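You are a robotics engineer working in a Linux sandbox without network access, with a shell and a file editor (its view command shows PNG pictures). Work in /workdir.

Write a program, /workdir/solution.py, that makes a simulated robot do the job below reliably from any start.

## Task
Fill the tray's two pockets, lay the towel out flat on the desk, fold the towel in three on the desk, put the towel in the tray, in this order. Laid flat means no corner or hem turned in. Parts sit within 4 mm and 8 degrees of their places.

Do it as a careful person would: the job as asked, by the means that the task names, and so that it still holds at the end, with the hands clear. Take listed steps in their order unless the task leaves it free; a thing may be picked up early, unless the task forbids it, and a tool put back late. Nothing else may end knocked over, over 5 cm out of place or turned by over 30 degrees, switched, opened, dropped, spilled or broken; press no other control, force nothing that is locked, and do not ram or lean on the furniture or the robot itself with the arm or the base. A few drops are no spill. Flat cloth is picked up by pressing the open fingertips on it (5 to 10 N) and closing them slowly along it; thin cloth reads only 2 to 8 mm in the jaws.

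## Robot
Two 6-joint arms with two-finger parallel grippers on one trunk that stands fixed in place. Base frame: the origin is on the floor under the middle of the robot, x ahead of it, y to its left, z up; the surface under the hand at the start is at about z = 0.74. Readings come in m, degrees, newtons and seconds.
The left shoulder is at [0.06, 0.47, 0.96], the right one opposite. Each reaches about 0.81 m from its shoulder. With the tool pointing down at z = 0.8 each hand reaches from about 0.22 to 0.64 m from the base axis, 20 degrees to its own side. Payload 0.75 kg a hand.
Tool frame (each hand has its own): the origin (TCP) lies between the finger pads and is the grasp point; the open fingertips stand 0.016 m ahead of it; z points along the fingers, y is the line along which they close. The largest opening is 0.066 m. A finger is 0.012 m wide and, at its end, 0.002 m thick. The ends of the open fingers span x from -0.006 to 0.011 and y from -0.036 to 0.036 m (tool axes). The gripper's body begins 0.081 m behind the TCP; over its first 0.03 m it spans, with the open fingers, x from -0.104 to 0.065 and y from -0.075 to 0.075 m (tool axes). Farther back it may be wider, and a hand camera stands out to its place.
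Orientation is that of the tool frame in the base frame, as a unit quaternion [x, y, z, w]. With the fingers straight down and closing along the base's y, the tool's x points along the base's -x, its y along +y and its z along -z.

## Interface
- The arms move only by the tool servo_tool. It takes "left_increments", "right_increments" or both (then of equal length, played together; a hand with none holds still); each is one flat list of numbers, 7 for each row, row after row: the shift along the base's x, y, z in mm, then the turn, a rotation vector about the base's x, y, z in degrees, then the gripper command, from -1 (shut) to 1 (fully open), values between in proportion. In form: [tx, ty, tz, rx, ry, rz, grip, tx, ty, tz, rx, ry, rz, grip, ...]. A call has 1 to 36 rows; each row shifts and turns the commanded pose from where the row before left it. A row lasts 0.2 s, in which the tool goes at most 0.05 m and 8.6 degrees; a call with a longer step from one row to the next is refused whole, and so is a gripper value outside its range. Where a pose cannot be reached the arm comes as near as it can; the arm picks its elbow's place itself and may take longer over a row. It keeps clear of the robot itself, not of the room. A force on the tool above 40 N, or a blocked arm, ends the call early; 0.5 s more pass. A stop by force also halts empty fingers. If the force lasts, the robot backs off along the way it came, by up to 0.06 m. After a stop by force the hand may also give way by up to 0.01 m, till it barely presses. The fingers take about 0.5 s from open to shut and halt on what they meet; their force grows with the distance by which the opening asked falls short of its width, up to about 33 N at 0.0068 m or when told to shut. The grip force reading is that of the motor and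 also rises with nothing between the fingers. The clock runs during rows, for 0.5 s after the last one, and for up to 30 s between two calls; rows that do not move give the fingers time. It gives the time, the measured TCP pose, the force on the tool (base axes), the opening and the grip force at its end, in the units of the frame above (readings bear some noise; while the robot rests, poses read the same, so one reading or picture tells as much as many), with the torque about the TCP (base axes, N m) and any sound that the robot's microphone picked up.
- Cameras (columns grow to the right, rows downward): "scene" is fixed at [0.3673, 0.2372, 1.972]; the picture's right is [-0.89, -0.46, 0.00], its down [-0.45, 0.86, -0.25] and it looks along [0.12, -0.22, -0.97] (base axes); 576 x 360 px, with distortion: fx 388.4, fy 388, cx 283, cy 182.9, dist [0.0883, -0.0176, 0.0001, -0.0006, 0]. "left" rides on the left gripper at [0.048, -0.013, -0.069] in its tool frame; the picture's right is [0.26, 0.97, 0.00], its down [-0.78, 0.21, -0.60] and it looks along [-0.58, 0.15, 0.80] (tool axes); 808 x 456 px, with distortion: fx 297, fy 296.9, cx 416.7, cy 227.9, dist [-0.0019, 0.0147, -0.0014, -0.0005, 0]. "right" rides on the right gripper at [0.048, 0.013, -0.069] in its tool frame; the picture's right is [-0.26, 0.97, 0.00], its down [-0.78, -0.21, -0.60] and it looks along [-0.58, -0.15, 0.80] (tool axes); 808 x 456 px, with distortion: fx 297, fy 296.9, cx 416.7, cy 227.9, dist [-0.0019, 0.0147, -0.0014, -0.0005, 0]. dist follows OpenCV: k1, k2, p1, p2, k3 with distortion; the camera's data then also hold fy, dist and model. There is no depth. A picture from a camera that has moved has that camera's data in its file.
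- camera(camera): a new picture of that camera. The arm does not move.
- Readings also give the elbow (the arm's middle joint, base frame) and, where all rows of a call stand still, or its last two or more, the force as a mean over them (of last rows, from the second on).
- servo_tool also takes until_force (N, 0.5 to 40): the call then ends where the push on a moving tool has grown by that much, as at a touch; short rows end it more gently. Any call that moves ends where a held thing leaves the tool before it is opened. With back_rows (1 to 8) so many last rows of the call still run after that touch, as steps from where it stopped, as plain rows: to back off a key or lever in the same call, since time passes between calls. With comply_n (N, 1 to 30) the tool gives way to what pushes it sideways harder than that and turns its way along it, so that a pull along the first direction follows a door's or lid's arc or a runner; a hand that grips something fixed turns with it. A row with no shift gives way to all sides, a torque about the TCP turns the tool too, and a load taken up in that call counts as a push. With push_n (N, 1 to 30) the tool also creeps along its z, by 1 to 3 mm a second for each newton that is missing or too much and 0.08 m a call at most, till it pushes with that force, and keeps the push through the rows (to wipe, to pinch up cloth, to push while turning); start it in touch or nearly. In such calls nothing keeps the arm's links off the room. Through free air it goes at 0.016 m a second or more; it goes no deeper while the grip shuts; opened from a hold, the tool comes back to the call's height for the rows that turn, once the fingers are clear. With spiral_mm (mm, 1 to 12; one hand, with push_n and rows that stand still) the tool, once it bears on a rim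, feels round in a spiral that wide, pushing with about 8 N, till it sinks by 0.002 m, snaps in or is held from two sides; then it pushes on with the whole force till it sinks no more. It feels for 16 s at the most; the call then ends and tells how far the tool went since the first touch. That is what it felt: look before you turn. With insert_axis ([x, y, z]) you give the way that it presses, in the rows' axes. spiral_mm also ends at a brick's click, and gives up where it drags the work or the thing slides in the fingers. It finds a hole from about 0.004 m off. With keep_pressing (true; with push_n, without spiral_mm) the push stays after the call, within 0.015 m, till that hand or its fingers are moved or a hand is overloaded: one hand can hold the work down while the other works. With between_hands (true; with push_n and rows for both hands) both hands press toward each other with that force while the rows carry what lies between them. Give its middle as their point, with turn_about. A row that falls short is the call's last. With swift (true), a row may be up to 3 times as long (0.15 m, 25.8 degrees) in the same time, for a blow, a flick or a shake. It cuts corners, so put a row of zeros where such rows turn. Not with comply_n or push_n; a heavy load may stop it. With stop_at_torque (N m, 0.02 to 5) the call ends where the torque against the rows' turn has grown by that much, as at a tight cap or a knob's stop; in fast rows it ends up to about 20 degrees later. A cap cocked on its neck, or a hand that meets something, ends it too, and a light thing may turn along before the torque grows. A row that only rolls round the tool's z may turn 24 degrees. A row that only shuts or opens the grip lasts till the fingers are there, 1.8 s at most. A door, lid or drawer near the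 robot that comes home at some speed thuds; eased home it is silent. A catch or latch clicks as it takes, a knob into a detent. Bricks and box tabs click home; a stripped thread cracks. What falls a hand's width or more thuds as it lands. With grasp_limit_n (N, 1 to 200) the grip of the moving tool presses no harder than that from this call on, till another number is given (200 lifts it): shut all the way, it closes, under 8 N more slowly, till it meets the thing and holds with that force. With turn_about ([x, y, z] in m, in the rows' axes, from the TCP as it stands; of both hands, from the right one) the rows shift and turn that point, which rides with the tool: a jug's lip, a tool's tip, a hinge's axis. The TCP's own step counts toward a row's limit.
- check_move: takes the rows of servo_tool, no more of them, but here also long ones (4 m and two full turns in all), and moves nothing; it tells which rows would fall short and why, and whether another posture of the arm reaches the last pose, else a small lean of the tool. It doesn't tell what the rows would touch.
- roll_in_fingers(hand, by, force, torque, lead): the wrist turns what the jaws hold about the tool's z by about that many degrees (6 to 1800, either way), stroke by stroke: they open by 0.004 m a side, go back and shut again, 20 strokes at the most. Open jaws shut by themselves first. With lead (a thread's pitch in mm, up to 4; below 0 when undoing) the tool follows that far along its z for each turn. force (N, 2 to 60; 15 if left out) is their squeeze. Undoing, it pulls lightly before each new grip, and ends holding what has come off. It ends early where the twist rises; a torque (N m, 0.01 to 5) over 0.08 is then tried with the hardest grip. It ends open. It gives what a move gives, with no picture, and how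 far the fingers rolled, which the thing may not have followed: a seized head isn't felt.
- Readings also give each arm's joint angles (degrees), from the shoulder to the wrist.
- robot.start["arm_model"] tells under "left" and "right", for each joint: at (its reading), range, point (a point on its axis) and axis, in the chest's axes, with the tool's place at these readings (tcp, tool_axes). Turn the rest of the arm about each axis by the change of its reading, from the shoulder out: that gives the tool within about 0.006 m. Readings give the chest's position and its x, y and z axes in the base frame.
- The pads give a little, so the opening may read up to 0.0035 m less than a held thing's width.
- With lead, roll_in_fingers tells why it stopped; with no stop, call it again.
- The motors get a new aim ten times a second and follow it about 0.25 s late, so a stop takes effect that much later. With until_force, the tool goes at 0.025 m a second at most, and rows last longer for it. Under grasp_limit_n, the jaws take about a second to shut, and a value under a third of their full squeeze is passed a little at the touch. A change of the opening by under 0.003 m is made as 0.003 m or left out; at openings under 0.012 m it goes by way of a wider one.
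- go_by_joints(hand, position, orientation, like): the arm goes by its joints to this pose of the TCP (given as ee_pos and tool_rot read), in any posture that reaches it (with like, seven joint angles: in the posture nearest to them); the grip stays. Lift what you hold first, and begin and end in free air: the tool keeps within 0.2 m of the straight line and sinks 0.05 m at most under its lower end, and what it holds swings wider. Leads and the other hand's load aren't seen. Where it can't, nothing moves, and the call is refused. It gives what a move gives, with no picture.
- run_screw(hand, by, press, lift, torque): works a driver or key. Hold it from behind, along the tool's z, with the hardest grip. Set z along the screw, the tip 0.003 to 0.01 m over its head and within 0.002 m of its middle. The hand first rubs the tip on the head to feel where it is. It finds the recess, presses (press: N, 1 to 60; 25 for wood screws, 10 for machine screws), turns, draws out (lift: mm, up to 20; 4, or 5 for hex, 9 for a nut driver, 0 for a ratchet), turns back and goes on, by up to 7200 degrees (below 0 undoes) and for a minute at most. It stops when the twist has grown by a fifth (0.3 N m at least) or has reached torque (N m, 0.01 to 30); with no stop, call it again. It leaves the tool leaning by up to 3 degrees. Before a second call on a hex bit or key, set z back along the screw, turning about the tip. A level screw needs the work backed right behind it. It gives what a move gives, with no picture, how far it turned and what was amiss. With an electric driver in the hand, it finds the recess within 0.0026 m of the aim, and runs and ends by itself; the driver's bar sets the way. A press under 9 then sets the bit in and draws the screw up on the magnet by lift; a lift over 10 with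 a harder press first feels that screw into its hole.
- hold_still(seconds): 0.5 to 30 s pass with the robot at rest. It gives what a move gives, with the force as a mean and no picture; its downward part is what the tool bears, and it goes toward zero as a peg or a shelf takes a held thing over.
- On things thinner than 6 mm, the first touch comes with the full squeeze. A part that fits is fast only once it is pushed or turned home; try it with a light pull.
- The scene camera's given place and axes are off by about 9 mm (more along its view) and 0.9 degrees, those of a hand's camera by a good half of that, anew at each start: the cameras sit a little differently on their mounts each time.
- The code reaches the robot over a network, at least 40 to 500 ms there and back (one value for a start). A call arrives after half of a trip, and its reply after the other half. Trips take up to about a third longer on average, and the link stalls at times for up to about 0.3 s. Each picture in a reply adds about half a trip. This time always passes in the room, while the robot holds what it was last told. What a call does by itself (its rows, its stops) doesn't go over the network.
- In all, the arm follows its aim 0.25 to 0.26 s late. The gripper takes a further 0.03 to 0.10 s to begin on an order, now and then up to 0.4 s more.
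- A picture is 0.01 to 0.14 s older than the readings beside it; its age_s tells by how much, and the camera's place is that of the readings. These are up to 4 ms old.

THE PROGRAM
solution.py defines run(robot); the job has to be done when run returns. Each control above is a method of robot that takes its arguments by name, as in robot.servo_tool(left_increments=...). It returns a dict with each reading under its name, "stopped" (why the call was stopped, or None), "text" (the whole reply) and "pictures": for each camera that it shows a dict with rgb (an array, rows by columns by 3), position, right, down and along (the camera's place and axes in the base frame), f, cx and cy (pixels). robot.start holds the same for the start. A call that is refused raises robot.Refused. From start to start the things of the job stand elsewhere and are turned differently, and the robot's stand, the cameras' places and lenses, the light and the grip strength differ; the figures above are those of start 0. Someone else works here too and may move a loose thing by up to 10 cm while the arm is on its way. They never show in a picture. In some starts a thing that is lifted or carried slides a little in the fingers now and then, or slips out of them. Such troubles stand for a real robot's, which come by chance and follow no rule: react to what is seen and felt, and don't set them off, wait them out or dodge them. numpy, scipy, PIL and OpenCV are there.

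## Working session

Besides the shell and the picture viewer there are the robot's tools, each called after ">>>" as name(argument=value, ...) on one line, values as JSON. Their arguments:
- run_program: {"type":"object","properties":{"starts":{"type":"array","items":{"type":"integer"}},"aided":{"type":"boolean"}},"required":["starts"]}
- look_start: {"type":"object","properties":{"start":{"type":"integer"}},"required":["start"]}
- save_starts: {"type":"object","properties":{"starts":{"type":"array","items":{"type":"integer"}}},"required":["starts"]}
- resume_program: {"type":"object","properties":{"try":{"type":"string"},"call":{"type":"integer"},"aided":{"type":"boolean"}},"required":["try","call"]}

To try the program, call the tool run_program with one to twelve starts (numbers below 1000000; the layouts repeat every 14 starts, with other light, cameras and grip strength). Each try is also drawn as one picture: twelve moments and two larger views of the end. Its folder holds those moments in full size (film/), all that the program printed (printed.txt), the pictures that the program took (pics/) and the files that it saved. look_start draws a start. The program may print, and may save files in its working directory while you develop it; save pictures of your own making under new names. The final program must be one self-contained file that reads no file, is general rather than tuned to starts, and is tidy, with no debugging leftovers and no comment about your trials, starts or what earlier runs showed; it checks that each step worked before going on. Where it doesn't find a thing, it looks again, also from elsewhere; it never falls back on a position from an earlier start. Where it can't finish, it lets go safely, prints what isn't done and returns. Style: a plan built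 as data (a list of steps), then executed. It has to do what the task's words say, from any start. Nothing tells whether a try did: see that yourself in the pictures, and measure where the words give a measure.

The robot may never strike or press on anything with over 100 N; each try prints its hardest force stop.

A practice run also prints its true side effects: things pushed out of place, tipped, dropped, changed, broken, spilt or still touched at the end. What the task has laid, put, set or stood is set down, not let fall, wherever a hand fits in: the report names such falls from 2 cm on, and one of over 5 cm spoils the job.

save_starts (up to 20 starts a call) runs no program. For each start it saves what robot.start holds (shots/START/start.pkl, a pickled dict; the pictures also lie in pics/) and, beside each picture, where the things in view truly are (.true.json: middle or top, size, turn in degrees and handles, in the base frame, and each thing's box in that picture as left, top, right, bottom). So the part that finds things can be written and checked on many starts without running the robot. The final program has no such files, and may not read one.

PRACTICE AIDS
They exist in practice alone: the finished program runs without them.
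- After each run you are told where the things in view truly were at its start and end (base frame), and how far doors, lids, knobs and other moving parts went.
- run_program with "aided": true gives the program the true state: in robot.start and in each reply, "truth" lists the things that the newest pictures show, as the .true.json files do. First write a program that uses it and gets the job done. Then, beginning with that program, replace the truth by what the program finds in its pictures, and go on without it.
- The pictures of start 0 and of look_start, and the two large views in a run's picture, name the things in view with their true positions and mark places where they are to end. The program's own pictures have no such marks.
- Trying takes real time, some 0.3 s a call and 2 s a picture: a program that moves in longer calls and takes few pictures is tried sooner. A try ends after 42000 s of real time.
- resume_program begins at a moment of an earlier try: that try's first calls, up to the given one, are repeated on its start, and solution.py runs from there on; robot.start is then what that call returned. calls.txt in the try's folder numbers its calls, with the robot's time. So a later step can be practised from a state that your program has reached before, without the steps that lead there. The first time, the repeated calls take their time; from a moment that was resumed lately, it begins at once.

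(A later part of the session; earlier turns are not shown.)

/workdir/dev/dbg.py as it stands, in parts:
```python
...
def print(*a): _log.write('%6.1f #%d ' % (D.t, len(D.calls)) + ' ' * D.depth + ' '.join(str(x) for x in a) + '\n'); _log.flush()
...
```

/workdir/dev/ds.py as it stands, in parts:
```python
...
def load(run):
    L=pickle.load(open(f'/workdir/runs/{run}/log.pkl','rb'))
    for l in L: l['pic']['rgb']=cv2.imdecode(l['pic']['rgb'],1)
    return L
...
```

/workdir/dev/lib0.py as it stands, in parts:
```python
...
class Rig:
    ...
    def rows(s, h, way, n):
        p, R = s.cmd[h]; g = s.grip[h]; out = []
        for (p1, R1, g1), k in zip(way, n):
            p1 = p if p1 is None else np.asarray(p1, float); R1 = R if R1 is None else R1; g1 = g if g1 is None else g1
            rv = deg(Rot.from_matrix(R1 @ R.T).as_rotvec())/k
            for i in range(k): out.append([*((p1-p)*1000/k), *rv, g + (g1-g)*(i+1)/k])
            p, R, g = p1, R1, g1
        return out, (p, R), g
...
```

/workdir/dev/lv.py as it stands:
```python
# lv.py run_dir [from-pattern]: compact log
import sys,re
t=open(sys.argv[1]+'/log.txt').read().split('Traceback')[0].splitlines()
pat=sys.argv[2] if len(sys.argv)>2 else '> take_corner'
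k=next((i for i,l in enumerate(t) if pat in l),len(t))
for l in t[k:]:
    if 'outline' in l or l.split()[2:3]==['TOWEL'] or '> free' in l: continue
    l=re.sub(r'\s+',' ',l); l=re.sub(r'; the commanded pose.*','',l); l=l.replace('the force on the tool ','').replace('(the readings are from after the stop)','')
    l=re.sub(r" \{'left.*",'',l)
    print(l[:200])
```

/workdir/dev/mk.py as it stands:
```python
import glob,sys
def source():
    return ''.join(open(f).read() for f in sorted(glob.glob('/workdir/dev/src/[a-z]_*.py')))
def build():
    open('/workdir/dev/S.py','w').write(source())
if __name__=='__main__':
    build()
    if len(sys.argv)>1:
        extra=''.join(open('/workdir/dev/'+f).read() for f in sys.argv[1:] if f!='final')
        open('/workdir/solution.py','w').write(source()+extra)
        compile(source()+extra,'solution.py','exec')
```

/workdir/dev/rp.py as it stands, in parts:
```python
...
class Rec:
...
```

View /workdir/dev/v.png

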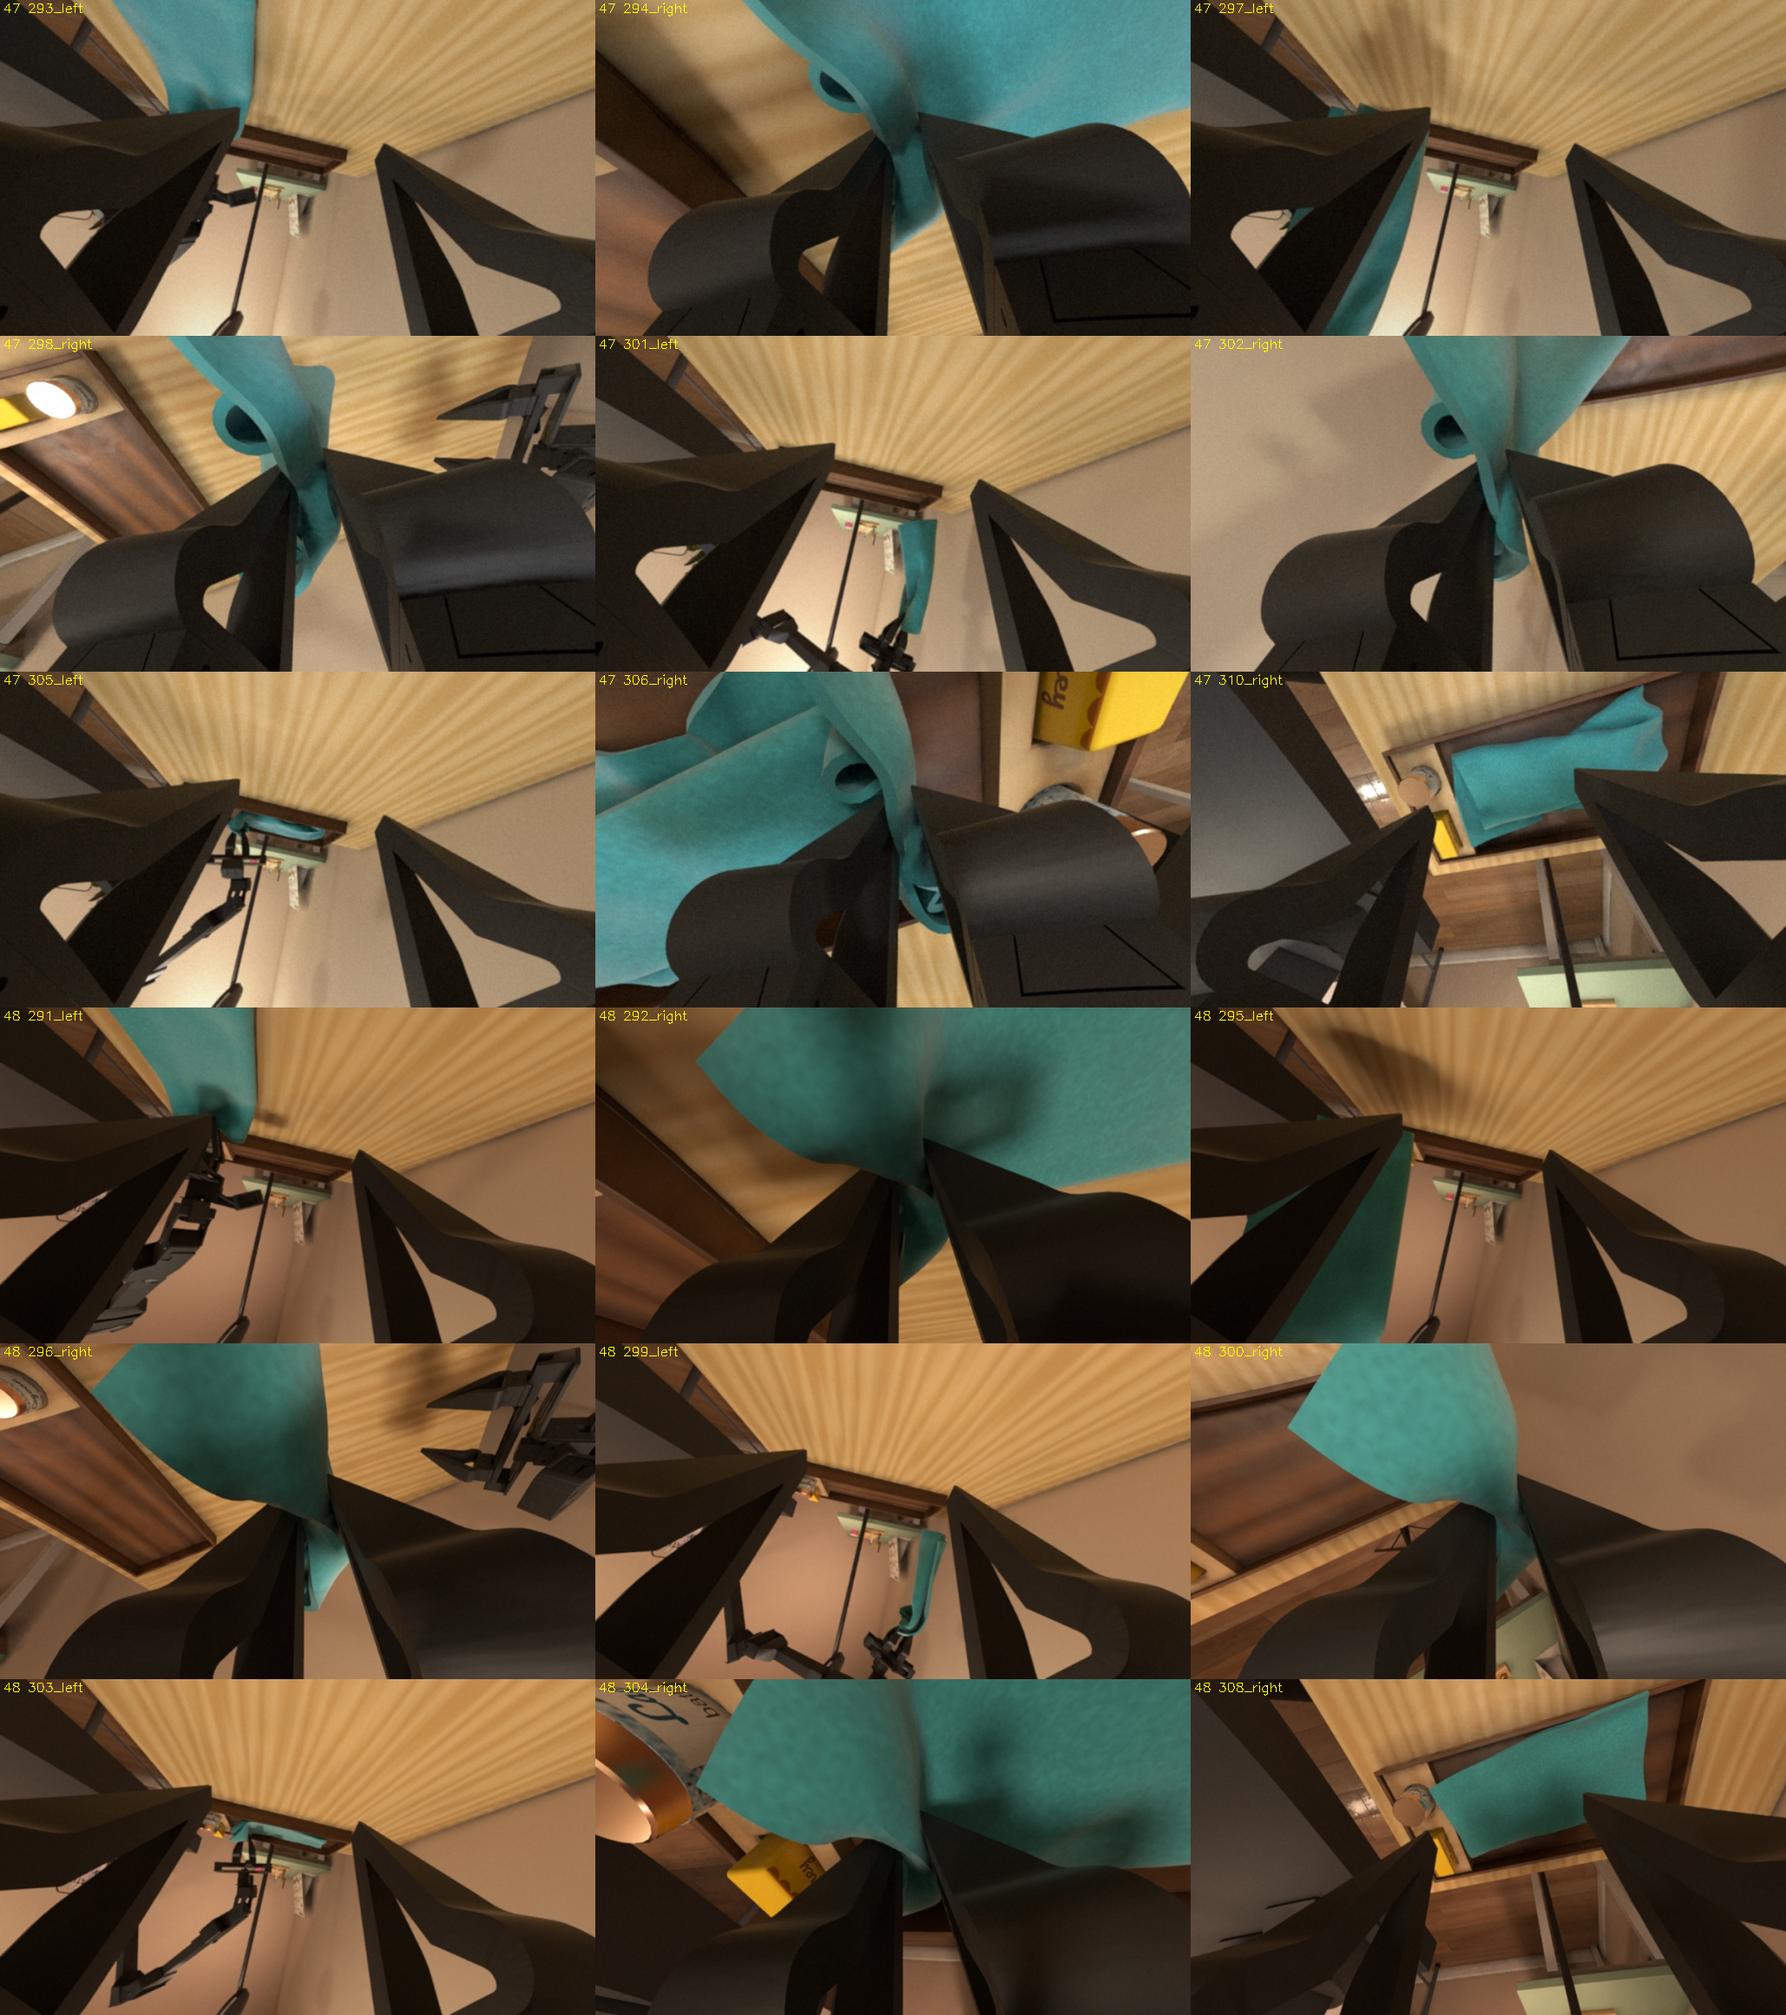

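View /workdir/runs/015_start48/film.png

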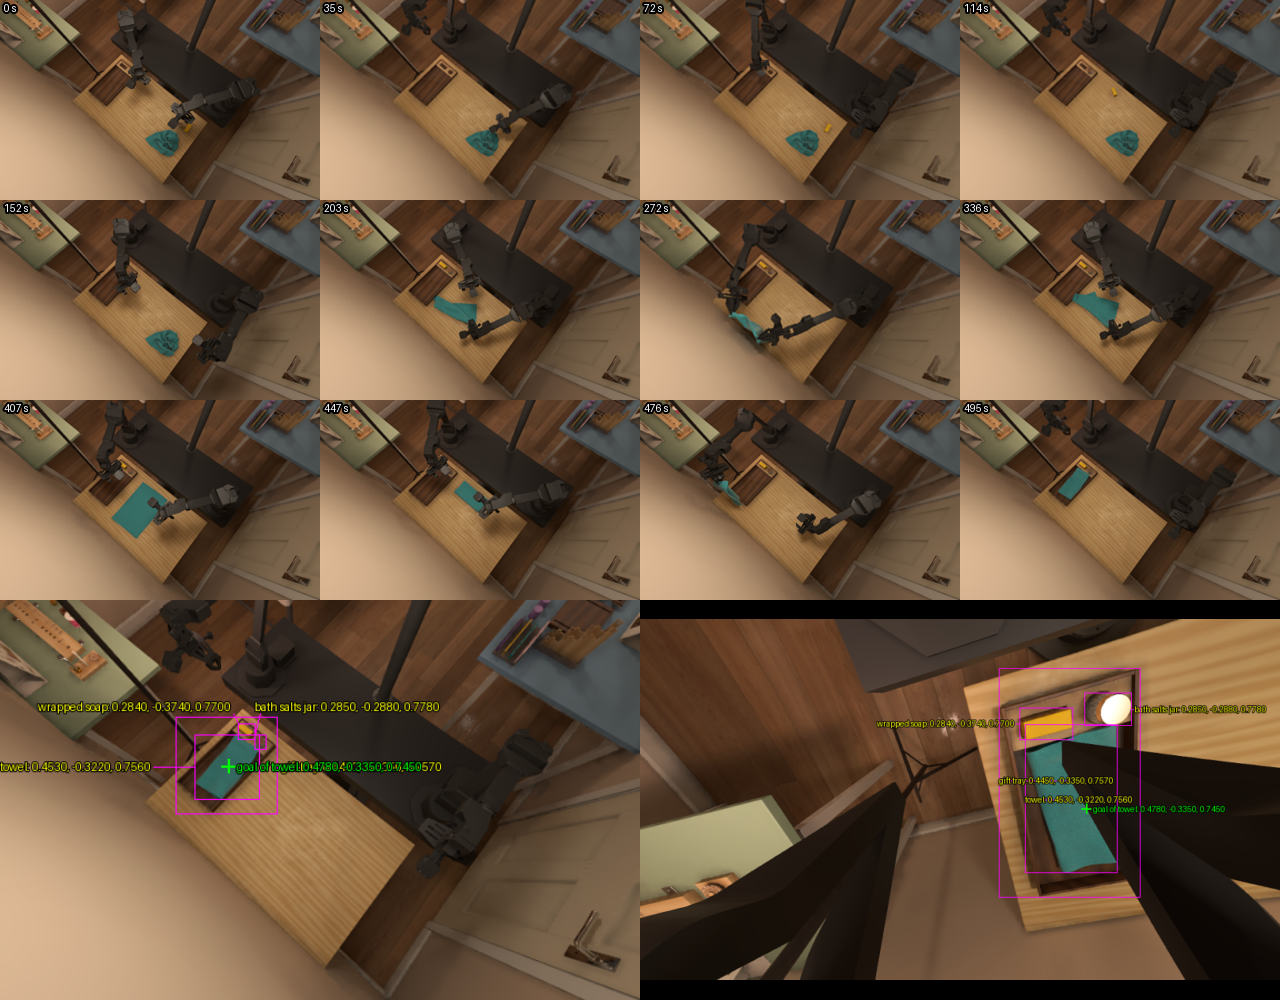

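```bash
cd /workdir; for s in 45 46 51; do echo == $s; python3 dev/lv.py runs/015_start$s | grep -v "^ *\[" | grep -v "SHORT" | sed 's/pressed \(.\)[a-z]* \[ *\([-0-9.]*\) \([-0-9.]*\) .*\] deeper/\1 \2 \3 d/; s/miss.*F/F/' | cut -c1-120 | tr '\n' '|' | sed 's/| [0-9.]* #[0-9]* \([lrs]\)/; \1/g' | tr '|' '\n'; done; python3 - <<'EOF'
import pickle
L=pickle.load(open('/workdir/runs/015_start48/log.pkl','rb'))
for c in L['calls'][::-1]:
    if c[0]=='camera': print([t for t in c[2]['truth'] if 'towel' in t['name'] or t['name']=='tray']); break
EOF
```

```text
== 45
 156.1 #97 > take_corner ; l 0.636 0.164 d 4.0 F [-9.5, 4.5, 8.4]; shut True left w 4.3 span 0.399
 174.1 #106 > take_tail ; r 0.339 0.045 d 4.0 F [-6.0, -10.8, 11.8]; shut True right w 4.3 span 0.308
 200.1 #117 > take_neighbour 
 211.8 #124 Could not take a neighbouring corner: the towel offers no hold where one is needed.
 213.6 #125 > lay_aside left
 232.2 #131 > take_corner ; l 0.355 0.08 d 0.0 F [-5.2, 7.3, 13.2]; shut True left w 4.5 span 0.312
 252.0 #139 > take_tail ; r 0.356 -0.006 d 3.2 F [-6.5, -9.9, 13.0]; shut True right w 8.1 span 0.339
 279.2 #151 > take_neighbour 
 290.9 #158 Could not take a neighbouring corner: the towel offers no hold where one is needed.
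 292.6 #159 > lay_aside left
 311.5 #165 > take_corner ; l 0.391 0.071 d 0.0 F [-3.4, 5.1, 12.7]; shut True left w 8.1 span 0.303
 325.9 #173 > take_tail ; r 0.354 0.059 d 4.0 F [-2.0, -3.3, 12.2]; shut True right w 3.9 span 0.299
 359.1 #184 > take_neighbour 
 363.5 #185 STOPPED stopped in row 16 (left hand): the arm was blocked
 363.5 #185 Could not take a neighbouring corner: stopped in row 16 (left hand): the arm was blocked
 364.8 #186 > lay_aside left
 373.6 #192 > take_corner ; l 0.348 0.052 d -248.2 F [0.7, -0.5, 1.9]; shut False left w 30.4 span 0.520; l 0.283 0.091 d 0.0 F [-1.5, 2.0, 14.4]; shut True left w 10.8 span 0.348
 404.7 #215 > take_tail 
 421.2 #221 Could not take the opposite corner: the towel offers no hold where one is needed.
 422.9 #222 > lay_aside left
 440.4 #228 > take_corner ; l 0.539 0.162 d 3.0 F [-13.6, 9.6, 10.9]; shut True left w 3.5 span 0.449
 456.5 #237 > take_tail ; r 0.335 0.031 d 0.0 F [-3.4, -4.8, 13.2]; shut True right w 8.4 span 0.318
 480.9 #247 > take_neighbour 
 492.6 #254 Could not take a neighbouring corner: the towel offers no hold where one is needed.
 494.4 #255 > lay_aside left
 513.0 #261 > take_corner 
 521.0 #266 
== 46
 147.3 #92 > take_corner ; l 0.669 0.283 d 4.0 F [-12.8, 5.9, 9.0]; shut True left w 8.5 span 0.490
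 169.8 #101 > take_tail ; r 0.361 0.011 d 4.0 F [-7.3, -11.6, 11.2]; shut True right w 4.5 span 0.325
 197.6 #113 > take_neighbour 
 209.1 #120 Could not take a neighbouring corner: the towel offers no hold where one is needed.
 210.7 #121 > lay_aside left
 229.0 #127 > take_corner ; l 0.361 0.063 d 3.8 F [-2.1, 2.8, 9.1]; shut True left w 3.7 span 0.304
 244.0 #136 > take_tail ; r 0.372 -0.009 d 4.0 F [-7.4, -8.9, 13.0]; shut True right w 4.0 span 0.337
 272.8 #149 > take_neighbour 
 284.1 #156 Could not take a neighbouring corner: the towel offers no hold where one is needed.
 285.6 #157 > lay_aside left
 303.9 #163 > take_corner ; l 0.402 0.032 d 4.0 F [-4.8, 6.4, 10.0]; shut True left w 4.0 span 0.284
 320.0 #172 > take_tail ; r 0.3 0.014 d 2.8 F [-5.6, -9.0, 12.4]; shut True right w 4.5 span 0.358
 353.3 #183 > take_neighbour ; r 0.409 0.078 d 3.9 F [-2.6, -2.4, 6.5]; shut True right w 7.7 span 0.179
 376.8 #195 > spread 
 381.1 #196 > lay_away 0.194
 386.6 #198 > flatten 
 388.7 #202 Could not lay the towel flat: the towel offers no hold where one is needed.
 391.8 #204 > take_corner 
 393.1 #208 > haul ; l 0.413 0.09 d 23.5 F [-4.7, 3.9, 10.5]; shut True left w 7.3 span 0.665
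 410.7 #217 > lay_aside left; l 0.511 0.107 d 4.0 F [-5.5, 4.8, 9.1]; shut True left w 5.0 span 0.400
 442.7 #229 > take_tail ; r 0.408 0.105 d 3.9 F [-6.1, -12.5, 8.3]; shut True right w 5.3 span 0.247
 471.1 #240 > take_neighbour ; r 0.39 0.069 d 3.9 F [0.2, 4.4, 7.8]; shut True right w 4.3 span 0.174
 499.0 #252 > spread 
 503.3 #253 > lay_away 0.189
 508.9 #255 > flatten 
 511.2 #259 Could not lay the towel flat: the towel does not lie flat.
 514.2 #261 > take_corner 
 520.3 #266 
== 51
 177.9 #94 > take_corner ; l 0.611 0.179 d 4.0 F [-11.0, 4.9, 9.2]; shut True left w 4.4 span 0.399
 197.8 #103 > take_tail ; r 0.383 0.124 d 4.0 F [-0.7, -1.7, 7.9]; shut True right w 7.6 span 0.250
 227.5 #114 > take_neighbour 
 240.3 #121 Could not take a neighbouring corner: the towel offers no hold where one is needed.
 242.6 #122 > lay_aside left
 261.3 #128 > take_corner ; l 0.377 0.13 d 3.6 F [-5.0, 5.5, 11.1]; shut True left w 4.2 span 0.336
 281.1 #138 > take_tail ; r 0.353 0.028 d 2.0 F [-0.7, -3.4, 11.7]; shut True right w 4.8 span 0.322
 309.8 #149 > take_neighbour 
 322.6 #156 Could not take a neighbouring corner: the towel offers no hold where one is needed.
 324.9 #157 > lay_aside left
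 344.6 #163 > take_corner ; l 0.403 0.035 d 3.7 F [-6.2, 8.7, 10.6]; shut True left w 4.0 span 0.283
 363.3 #172 > take_tail ; r 0.346 0.04 d 0.0 F [-4.7, -7.4, 11.8]; shut True right w 10.7 span 0.314
 391.1 #182 > take_neighbour 
 404.0 #189 Could not take a neighbouring corner: the towel offers no hold where one is needed.
 406.4 #190 > lay_aside left
 426.3 #196 > take_corner ; l 0.376 0.09 d 4.0 F [-2.3, 2.8, 11.1]; shut True left w 8.2 span 0.310
 447.5 #206 > take_tail ; r 0.42 -0.001 d 4.0 F [-5.5, -6.2, 9.9]; shut True right w 7.6 span 0.312
 478.4 #217 > take_neighbour 
 491.4 #224 Could not take a neighbouring corner: the towel offers no hold where one is needed.
 493.9 #225 > lay_aside left
 513.9 #231 > take_corner 
 524.4 #236 
[{'name': 'towel', 'centre': [0.453, -0.322, 0.756], 'corners': [[0.324, -0.405, 0.752], [0.597, -0.375, 0.762], [0.579, -0.236, 0.783], [0.311, -0.273, 0.781]], 'top_z': 0.783, 'own_corners': [[0.323, -0.388, 0.755], [0.594, -0.351, 0.759], [0.579, -0.236, 0.783], [0.311, -0.273, 0.781]], 'lies_open': 0.35}, {'name': 'tray', 'top': [0.478, -0.335, 0.745], 'size': [0.188, 0.322], 'yaw': -90.0}]
```

```bash
cd /workdir; cat > dev/pairs.py <<'EOF'
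# pairs.py run starts...: last take_corner picture, last take_tail picture, first take_neighbour picture, first flatten picture of each attempt
import sys,glob,cv2,numpy as np,os,itertools
run=sys.argv[1]; rows=[]
def load(f,s):
    im=cv2.imread(f)[20:330,130:500]; im=im[::-1,::-1].copy(); im=cv2.resize(im,None,fx=0.75,fy=0.75,interpolation=cv2.INTER_AREA)
    cv2.putText(im,s+' '+os.path.basename(f)[1:-4].replace('take_',''),(3,14),0,0.5,(0,255,255),1); return im
for s in sys.argv[2:]:
    fs=sorted(glob.glob(f'/workdir/runs/{run}_start{s}/o*.png'))
    gs=[(k,list(g)) for k,g in itertools.groupby(fs,lambda f:os.path.basename(f)[5:-4])]
    for i,(k,g) in enumerate(gs):
        if k=='take_neighbour':
            r=[load(gs[i-2][1][-1],s),load(gs[i-1][1][-1],s),load(g[0],s)]
            r.append(load(gs[i+1][1][0],s) if i+1<len(gs) and gs[i+1][0]=='flatten' else r[0]*0); rows.append(np.hstack(r))
if len(rows)%2: rows.append(rows[0]*0)
cv2.imwrite('/workdir/dev/v.png',np.vstack([np.hstack(rows[i:i+2]) for i in range(0,len(rows),2)]))
EOF
python3 dev/pairs.py 015 45 46 51; cp dev/v.png dev/v2.png; python3 dev/pairs.py 015 53 54 55 56
```

```text
(no output)
```

View /workdir/dev/v2.png

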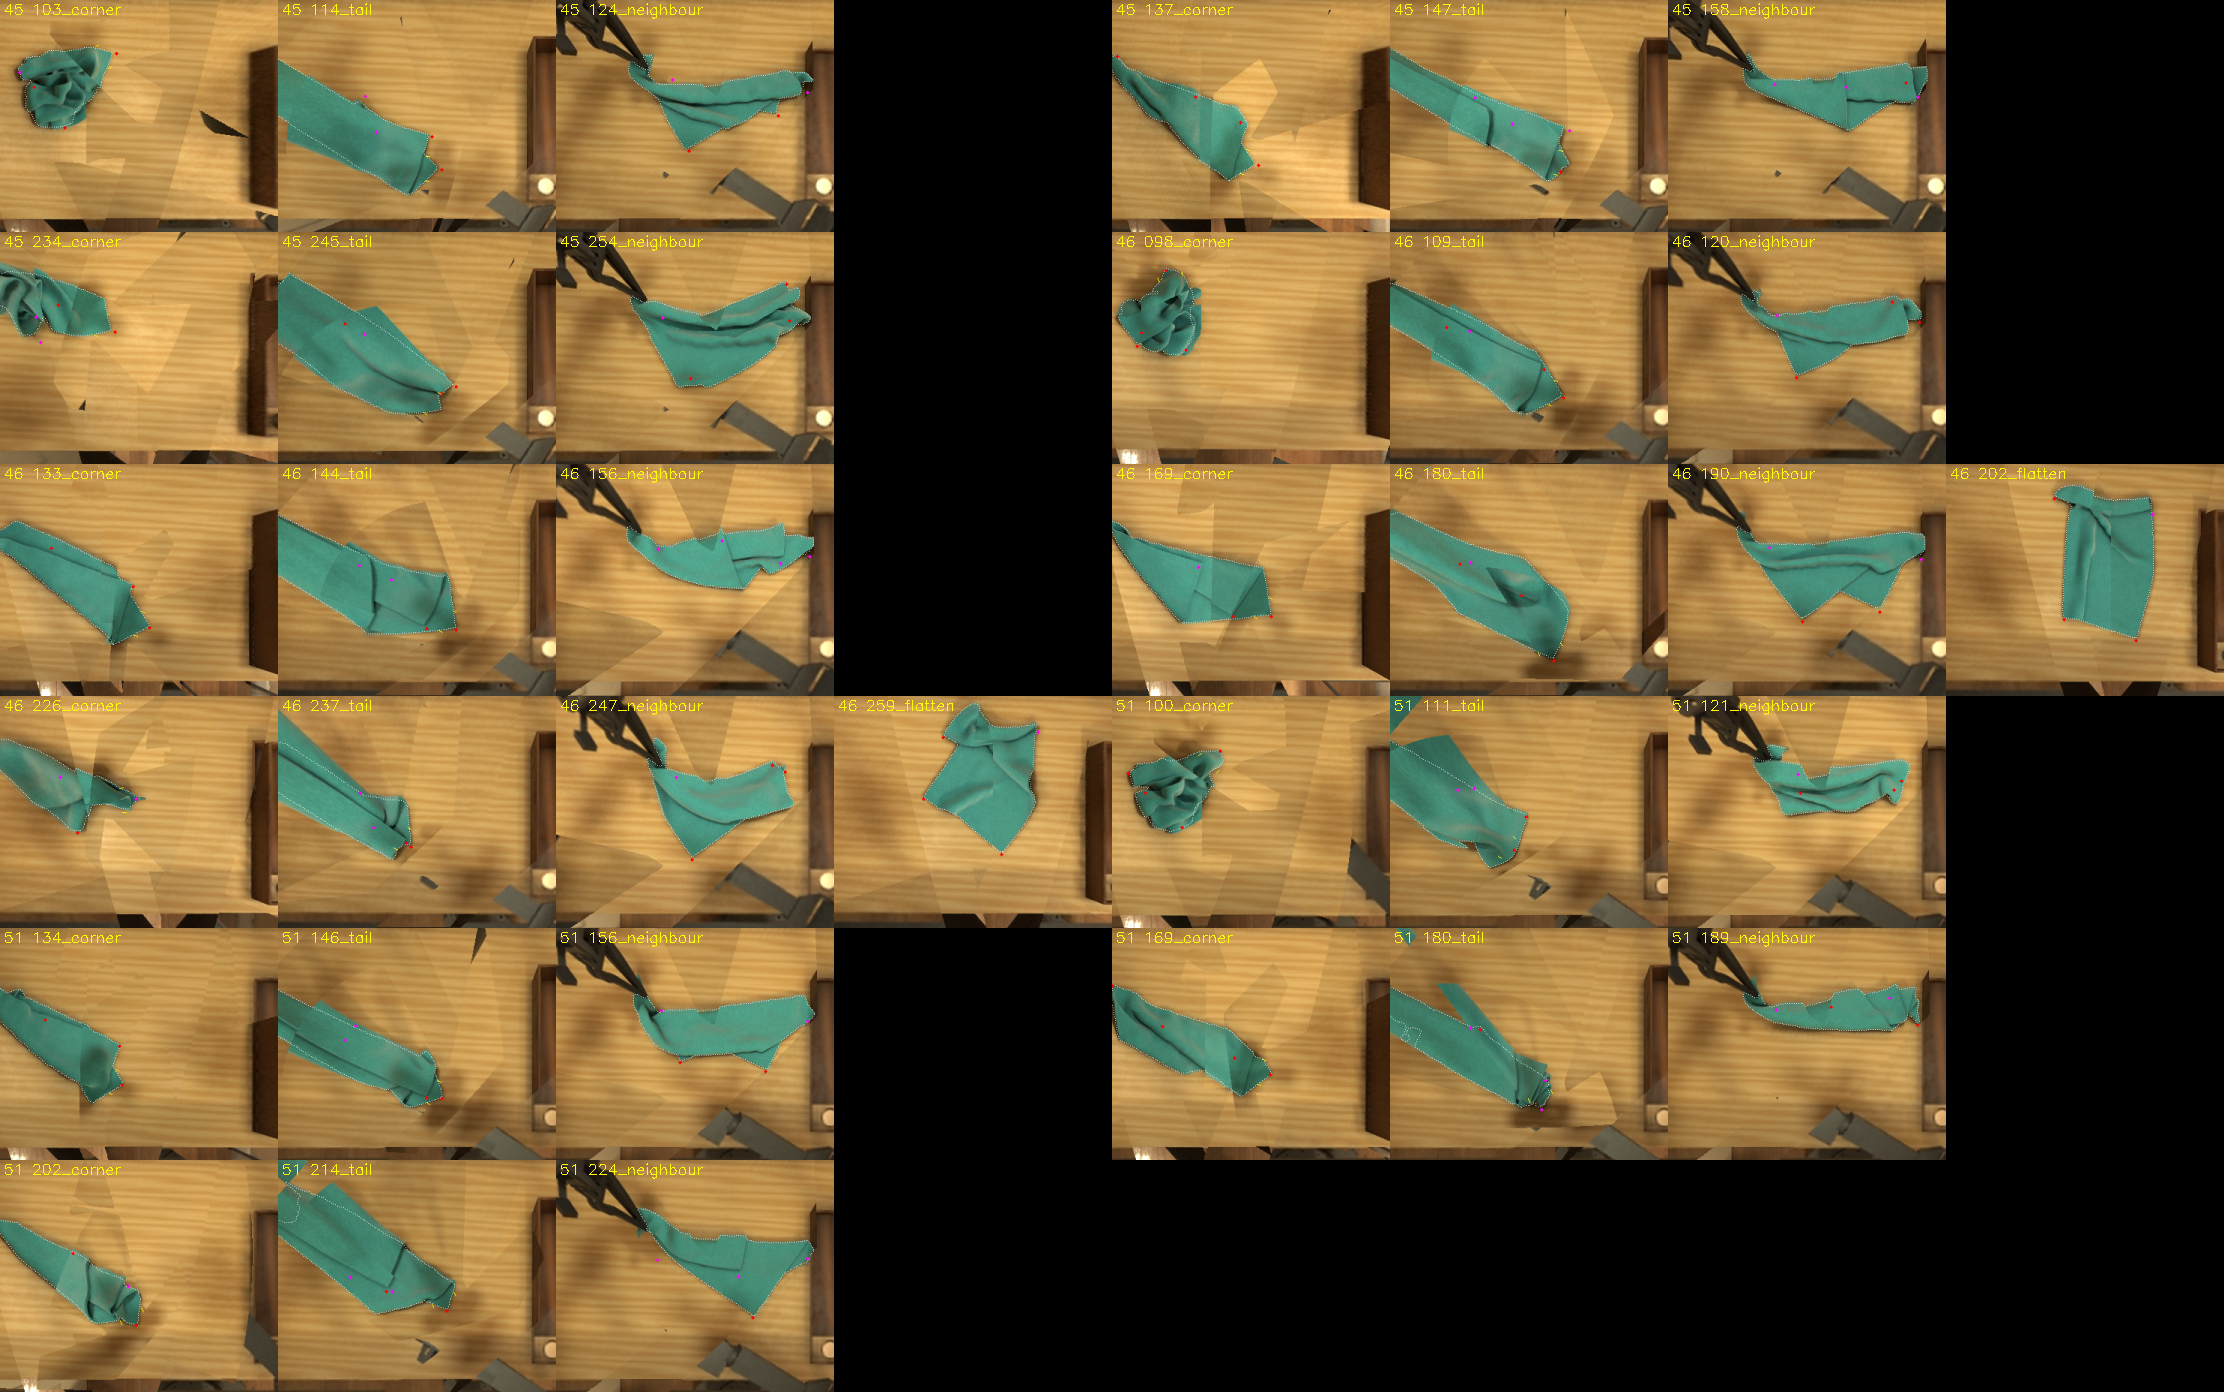

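View /workdir/dev/v.png

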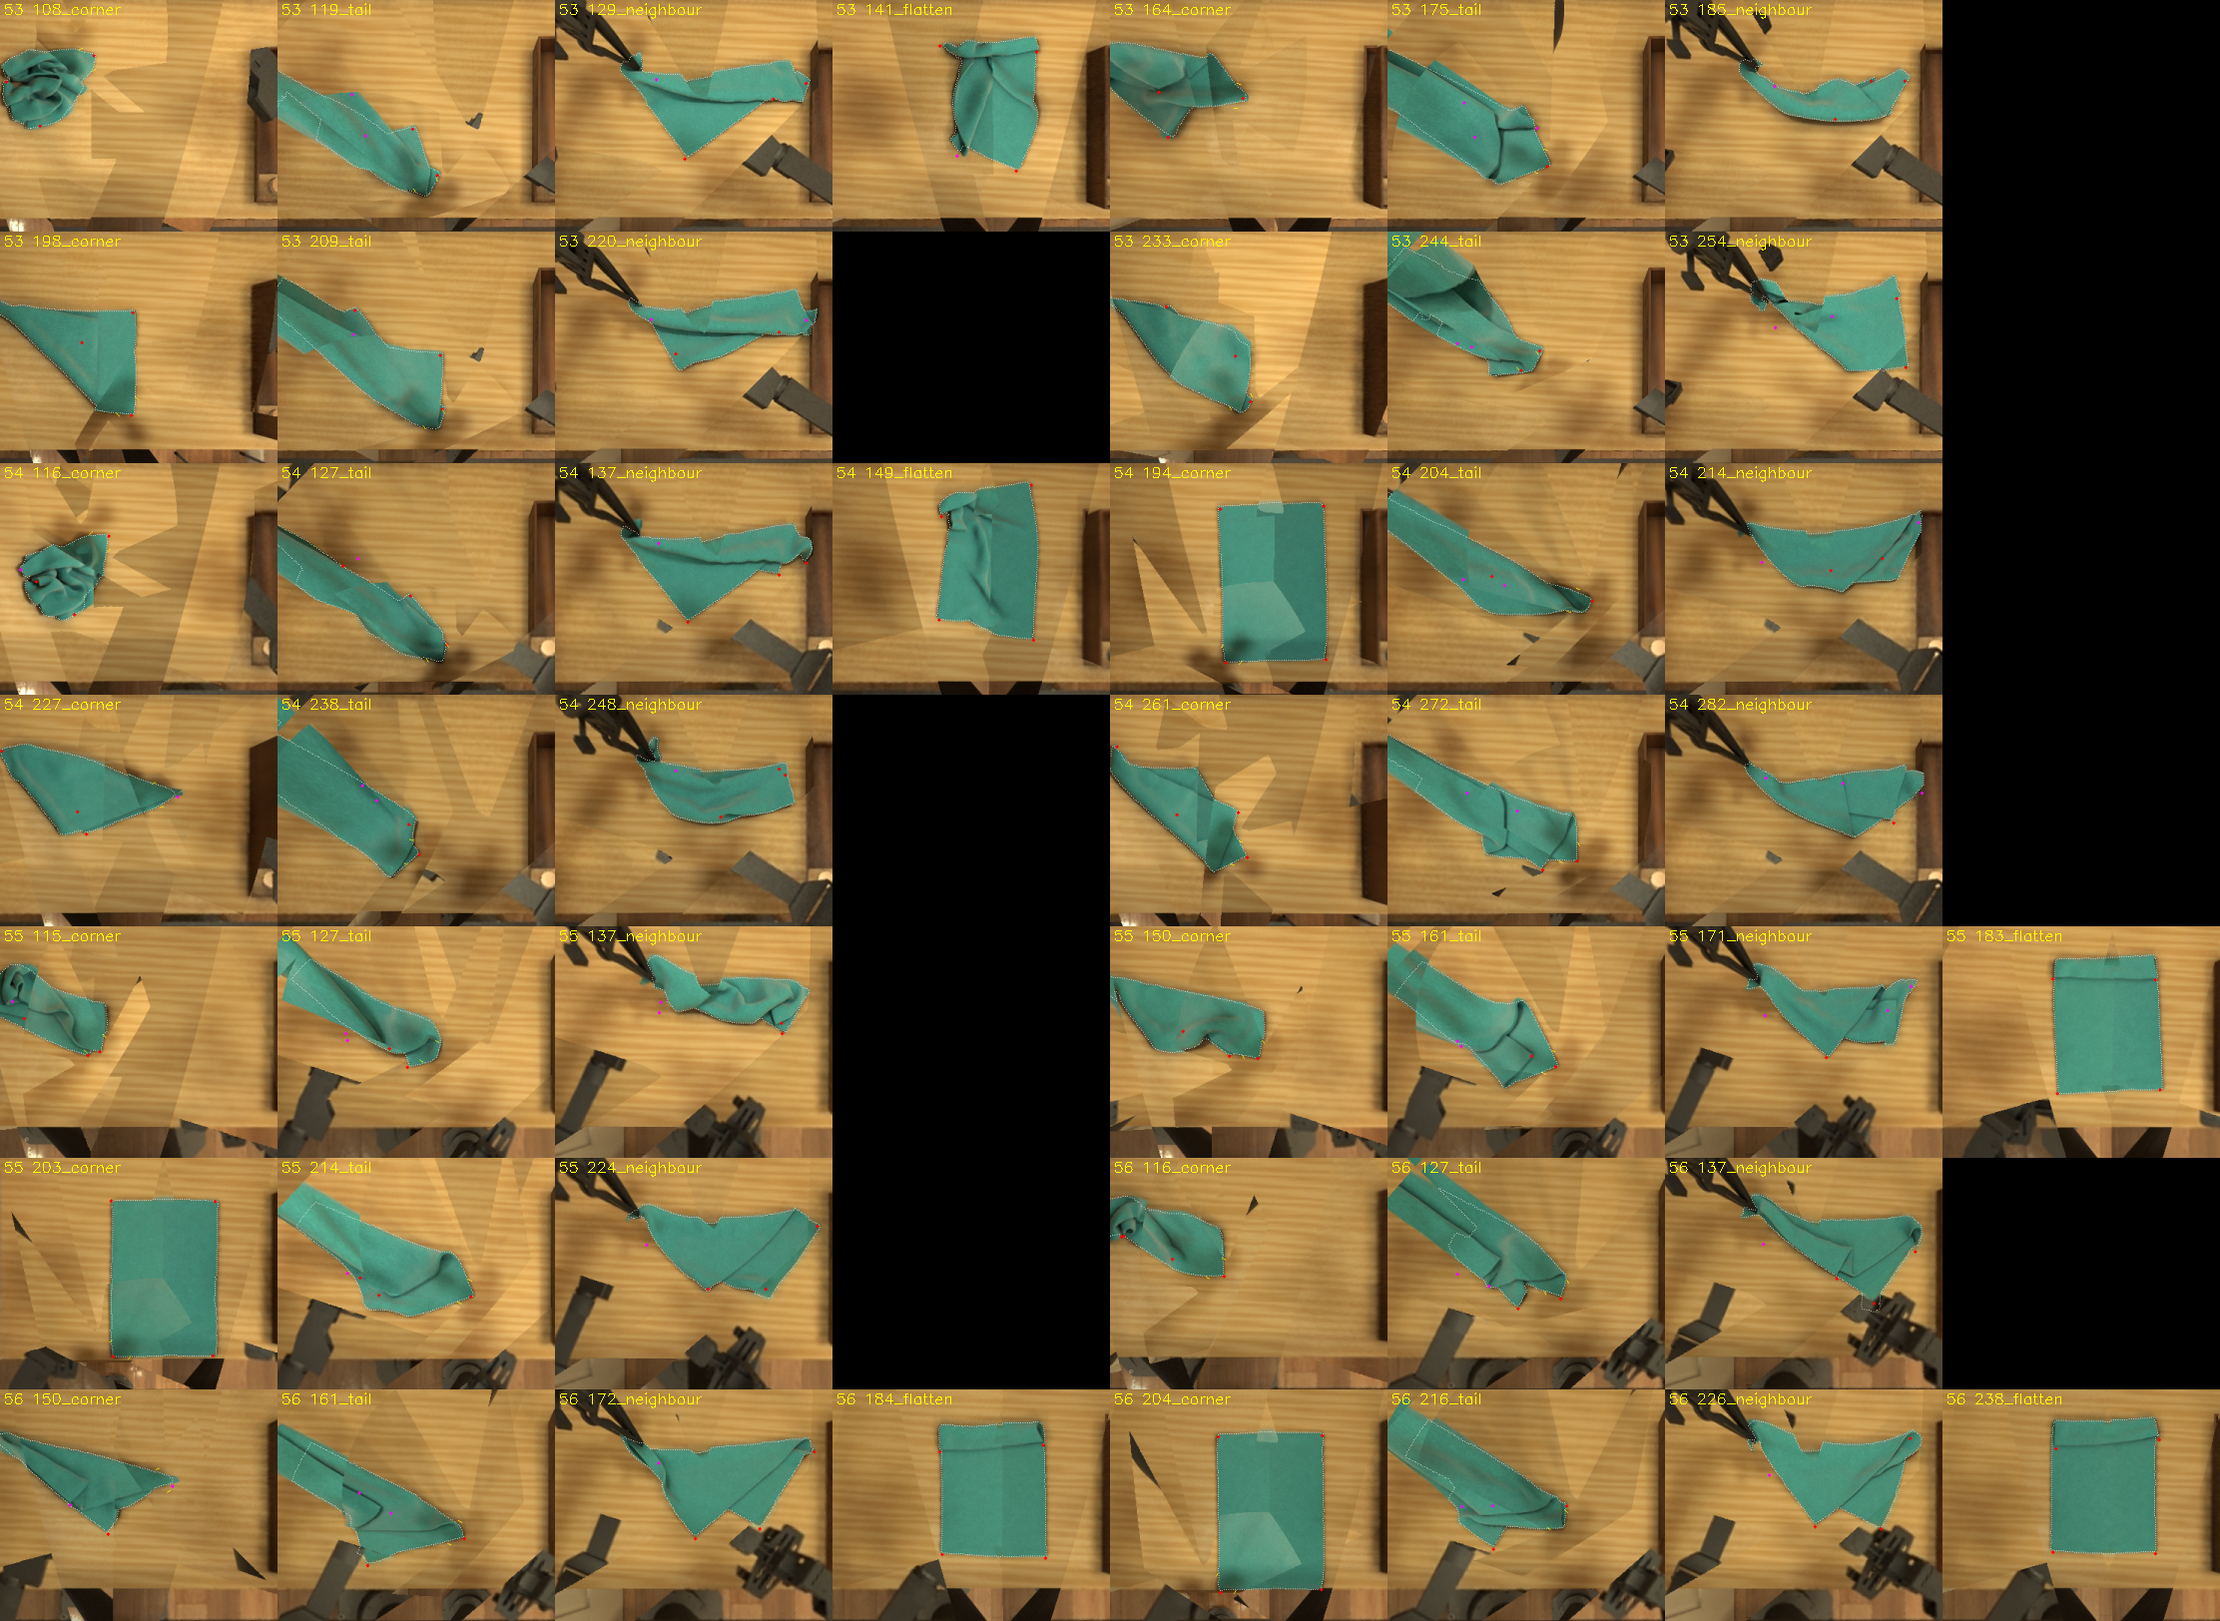

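```bash
cd /workdir; grep -h "STOPPED\|SHORT\|REFUSED" runs/015_start*/log.txt | sed 's/| right_ee.*//' | cut -c1-170 | sed 's/^ *[0-9.]* #[0-9]* *//; s/.*row [0-9]* (row [0-9]*: /SHORT /; s/short by.*//' | sort | uniq -c; grep "STOPPED" runs/015_start*/log.txt | cut -c1-150; cat > dev/t26.py <<'EOF'
from rp import *
def show(run,a,b,hand):
    R=Rec(run)
    for k in range(a,b+1):
        n,kw,r=R.calls[k-1]
        if n!='servo_tool': continue
        print(k,{x[0]:len(y)//7 for x,y in kw.items()},np.array(r[hand+'_ee_pos']),'q',np.array(r[hand+'_joint angles']),'F',r[hand+'_ft_force'],r['stopped'] and r['stopped'][:40])
show('015_start47',147,168,'left'); print(); show('015_start45',183,192,'left'); print(); show('015_start47',124,128,'left');  show('015_start47',124,128,'right')
EOF
cd dev; python3 t26.py; grep -A1 "#126 .*SHORT" ../runs/015_start47/log.txt | cut -c1-400
```

```text
      1 SHORT joint 2, 3 at its end (1 is at the shoulder); 
      4 SHORT joint 3 at its end (1 is at the shoulder); 
      9 SHORT joint 3, 5 at its end (1 is at the shoulder); 
     12 SHORT the arm is stretched; 
      1 STOPPED stopped in row 14 (left hand): the force on the tool passed its limit at 58 N (the readings are from after the stop); the commanded pose is now the m
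      1 STOPPED stopped in row 16 (left hand): the arm was blocked; the commanded pose is now the measured one
      1 STOPPED stopped in row 7 (left hand): the held thing left the tool; the commanded pose is now the measured one
      1 STOPPED stopped in row 9 (left hand): the arm was blocked; the commanded pose is now the measured one
runs/015_start45/log.txt: 363.5 #185  STOPPED stopped in row 16 (left hand): the arm was blocked; the commanded pose is now the measured one
runs/015_start47/log.txt: 252.5 #151  STOPPED stopped in row 14 (left hand): the force on the tool passed its limit at 58 N (the readings are from aft
runs/015_start47/log.txt: 263.8 #160  STOPPED stopped in row 9 (left hand): the arm was blocked; the commanded pose is now the measured one
runs/015_start54/log.txt:  51.2 #32   STOPPED stopped in row 7 (left hand): the held thing left the tool; the commanded pose is now the measured one
147 {'l': 12} [0.448 0.086 0.79 ] q [43.9 50.9  0.  61.4  2.3 68.3  2.2] F [-0.5, 0.6, -4.3] None
148 {'l': 25} [0.41  0.011 1.117] q [52.  41.8  0.  16.5  2.  99.   2.1] F [-4.6, 6.0, -3.9] None
149 {'l': 24} [0.635 0.376 0.883] q [  8.7  71.5   0.    2.2   1.7 108.7   4.4] F [10.5, -1.2, 4.6] None
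150 {'l': 4} [0.635 0.376 0.883] q [  8.7  71.5   0.    2.1   1.7 108.7   4.5] F [8.9, -1.1, 4.5] None
151 {'l': 15, 'r': 15} [0.533 0.24  0.927] q [ 20.2  69.1   0.    1.5  18.8 126.3 -39.4] F [-3.6, 4.6, -1.1] stopped in row 14 (left hand): the force
152 {'l': 2} [0.534 0.241 0.926] q [ 20.1  69.1   0.    2.1  18.7 126.1 -39.7] F [6.6, -2.1, 0.9] None
153 {'r': 2} [0.534 0.241 0.926] q [ 20.1  69.1   0.    2.1  18.7 126.1 -39.7] F [5.3, -2.7, 1.6] None
154 {'l': 6, 'r': 6} [0.478 0.165 1.052] q [ 32.8  54.7   0.    2.   10.7 126.8 -50.5] F [-0.3, -1.1, -2.3] None
158 {'l': 8} [0.549 0.126 0.919] q [ 31.4  68.7   0.    1.5  11.6 105.7 -57.5] F [1.9, -1.6, 2.8] None
160 {'l': 9} [0.547 0.102 0.892] q [ 35.9  71.1   0.    1.5   3.9 101.4 -50.5] F [-2.4, 0.9, -0.9] stopped in row 9 (left hand): the arm wa
161 {'l': 11, 'r': 11} [0.545 0.103 0.899] q [ 35.8  70.    0.    2.4   4.  101.9 -50.4] F [-9.3, 6.3, -6.2] None
165 {'r': 15} [0.544 0.103 0.9  ] q [ 35.8  69.7   0.    2.7   4.  102.  -50.4] F [-7.5, 4.7, -7.0] None
166 {'l': 19} [0.545 0.109 0.91 ] q [ 35.4  67.8   0.    4.7   3.9 102.2 -47.4] F [-7.3, 4.9, -6.7] None
167 {'l': 22} [0.547 0.111 0.919] q [ 35.2  67.6   0.    3.4   3.7 102.9 -45.7] F [-3.9, 2.4, -1.8] None
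168 {'l': 2} [0.547 0.112 0.921] q [ 35.1  67.6   0.    3.    3.7 103.1 -45.6] F [6.2, -4.4, 5.0] None

183 {'r': 2} [0.509 0.176 1.004] q [ 33.   59.7   0.    1.7   1.  123.1   2.2] F [3.8, -2.3, 3.7] None
184 {'r': 12} [0.509 0.175 1.004] q [ 33.   59.8   0.    1.7   1.  123.1   2.2] F [2.3, -1.7, 2.7] None
185 {'l': 16, 'r': 16} [0.349 0.037 1.035] q [ 57.5  56.5   0.    1.9  -3.8 126.7   0.7] F [2.7, -4.1, 1.6] stopped in row 16 (left hand): the arm w
186 {'r': 1} [0.349 0.037 1.035] q [ 57.5  56.5   0.    1.9  -3.8 126.7   0.7] F [2.9, -3.3, 2.7] None
187 {'r': 9} [0.349 0.037 1.035] q [ 57.5  56.5   0.    1.8  -3.8 126.7   0.7] F [2.2, -3.3, 2.0] None
188 {'l': 23} [0.349 0.035 1.032] q [ 57.5  56.1   0.    3.1  -3.5 125.8   0.8] F [2.2, -0.9, -3.5] None
189 {'l': 26} [0.348 0.035 1.042] q [ 57.6  55.5   0.    2.2  -3.5 126.    0.9] F [2.9, -4.8, 1.8] None
190 {'l': 4} [0.348 0.035 1.04 ] q [ 57.6  54.8   0.    4.2  -3.4 125.1   0.8] F [0.4, -1.2, -2.0] None
191 {'l': 2} [0.347 0.036 1.048] q [ 57.6  54.9   0.    2.2  -3.3 126.    0.6] F [-1.0, 1.1, -0.9] None
192 {'r': 2} [0.347 0.035 1.048] q [ 57.6  54.9   0.    2.3  -3.3 126.    0.6] F [-1.5, 1.8, -0.8] None

124 {'r': 2} [0.564 0.151 0.82 ] q [ 24.5  51.5   0.   58.3  27.7  61.7 -14.4] F [7.4, -4.0, -2.4] None
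125 {'r': 12} [0.564 0.151 0.822] q [ 24.4  51.3   0.   58.3  27.7  61.7 -14.4] F [5.0, -2.4, -1.3] None
126 {'l': 26, 'r': 26} [0.406 0.074 1.197] q [ 44.1  33.9   0.   14.8  13.3 106.  -35. ] F [-3.3, 1.3, -1.3] None
127 {'l': 15, 'r': 15} [0.665 0.076 0.797] q [ 30.4  70.3   0.   30.4  14.8  41.1 -65. ] F [0.8, -2.4, 2.9] None
128 {'l': 5, 'r': 5} [0.625 0.148 0.851] q [ 26.7  45.2   0.   68.8  20.1  29.9 -72.9] F [10.4, -6.0, -1.8] None
124 {'r': 2} [0.415 0.072 0.765] q [ 62.7  64.9   0.   42.8 -24.1  55.6  47. ] F [-5.1, -8.8, 7.3] None
125 {'r': 12} [0.416 0.066 0.793] q [ 62.5  61.9   0.   42.8 -23.3  59.7  45.7] F [1.4, 2.9, -2.9] None
126 {'l': 26, 'r': 26} [ 0.397 -0.092  1.212] q [ 46.9  30.9   0.   15.7   3.5 108.8 -41.4] F [-4.3, -1.6, -4.3] None
127 {'l': 15, 'r': 15} [ 0.659 -0.094  0.779] q [ 30.7  67.9   0.   37.1   8.   39.2 -71. ] F [-13.7, -3.9, 2.0] None
128 {'l': 5, 'r': 5} [ 0.618 -0.159  0.853] q [ 27.   42.7   0.   73.   14.7  27.7 -80.3] F [9.5, 4.7, -1.9] None
 211.6 #126  SHORT  row 18 (row 18: joint 3 at its end (1 is at the shoulder); short by 0.022 m and 5.0 degrees) | right_ee_pos: [0.3969, -0.0925, 1.2124] | right_tool_rot: [0.691, -0.69, -0.037, -0.212]
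 211.6 #126  > lay_away  0.194
```

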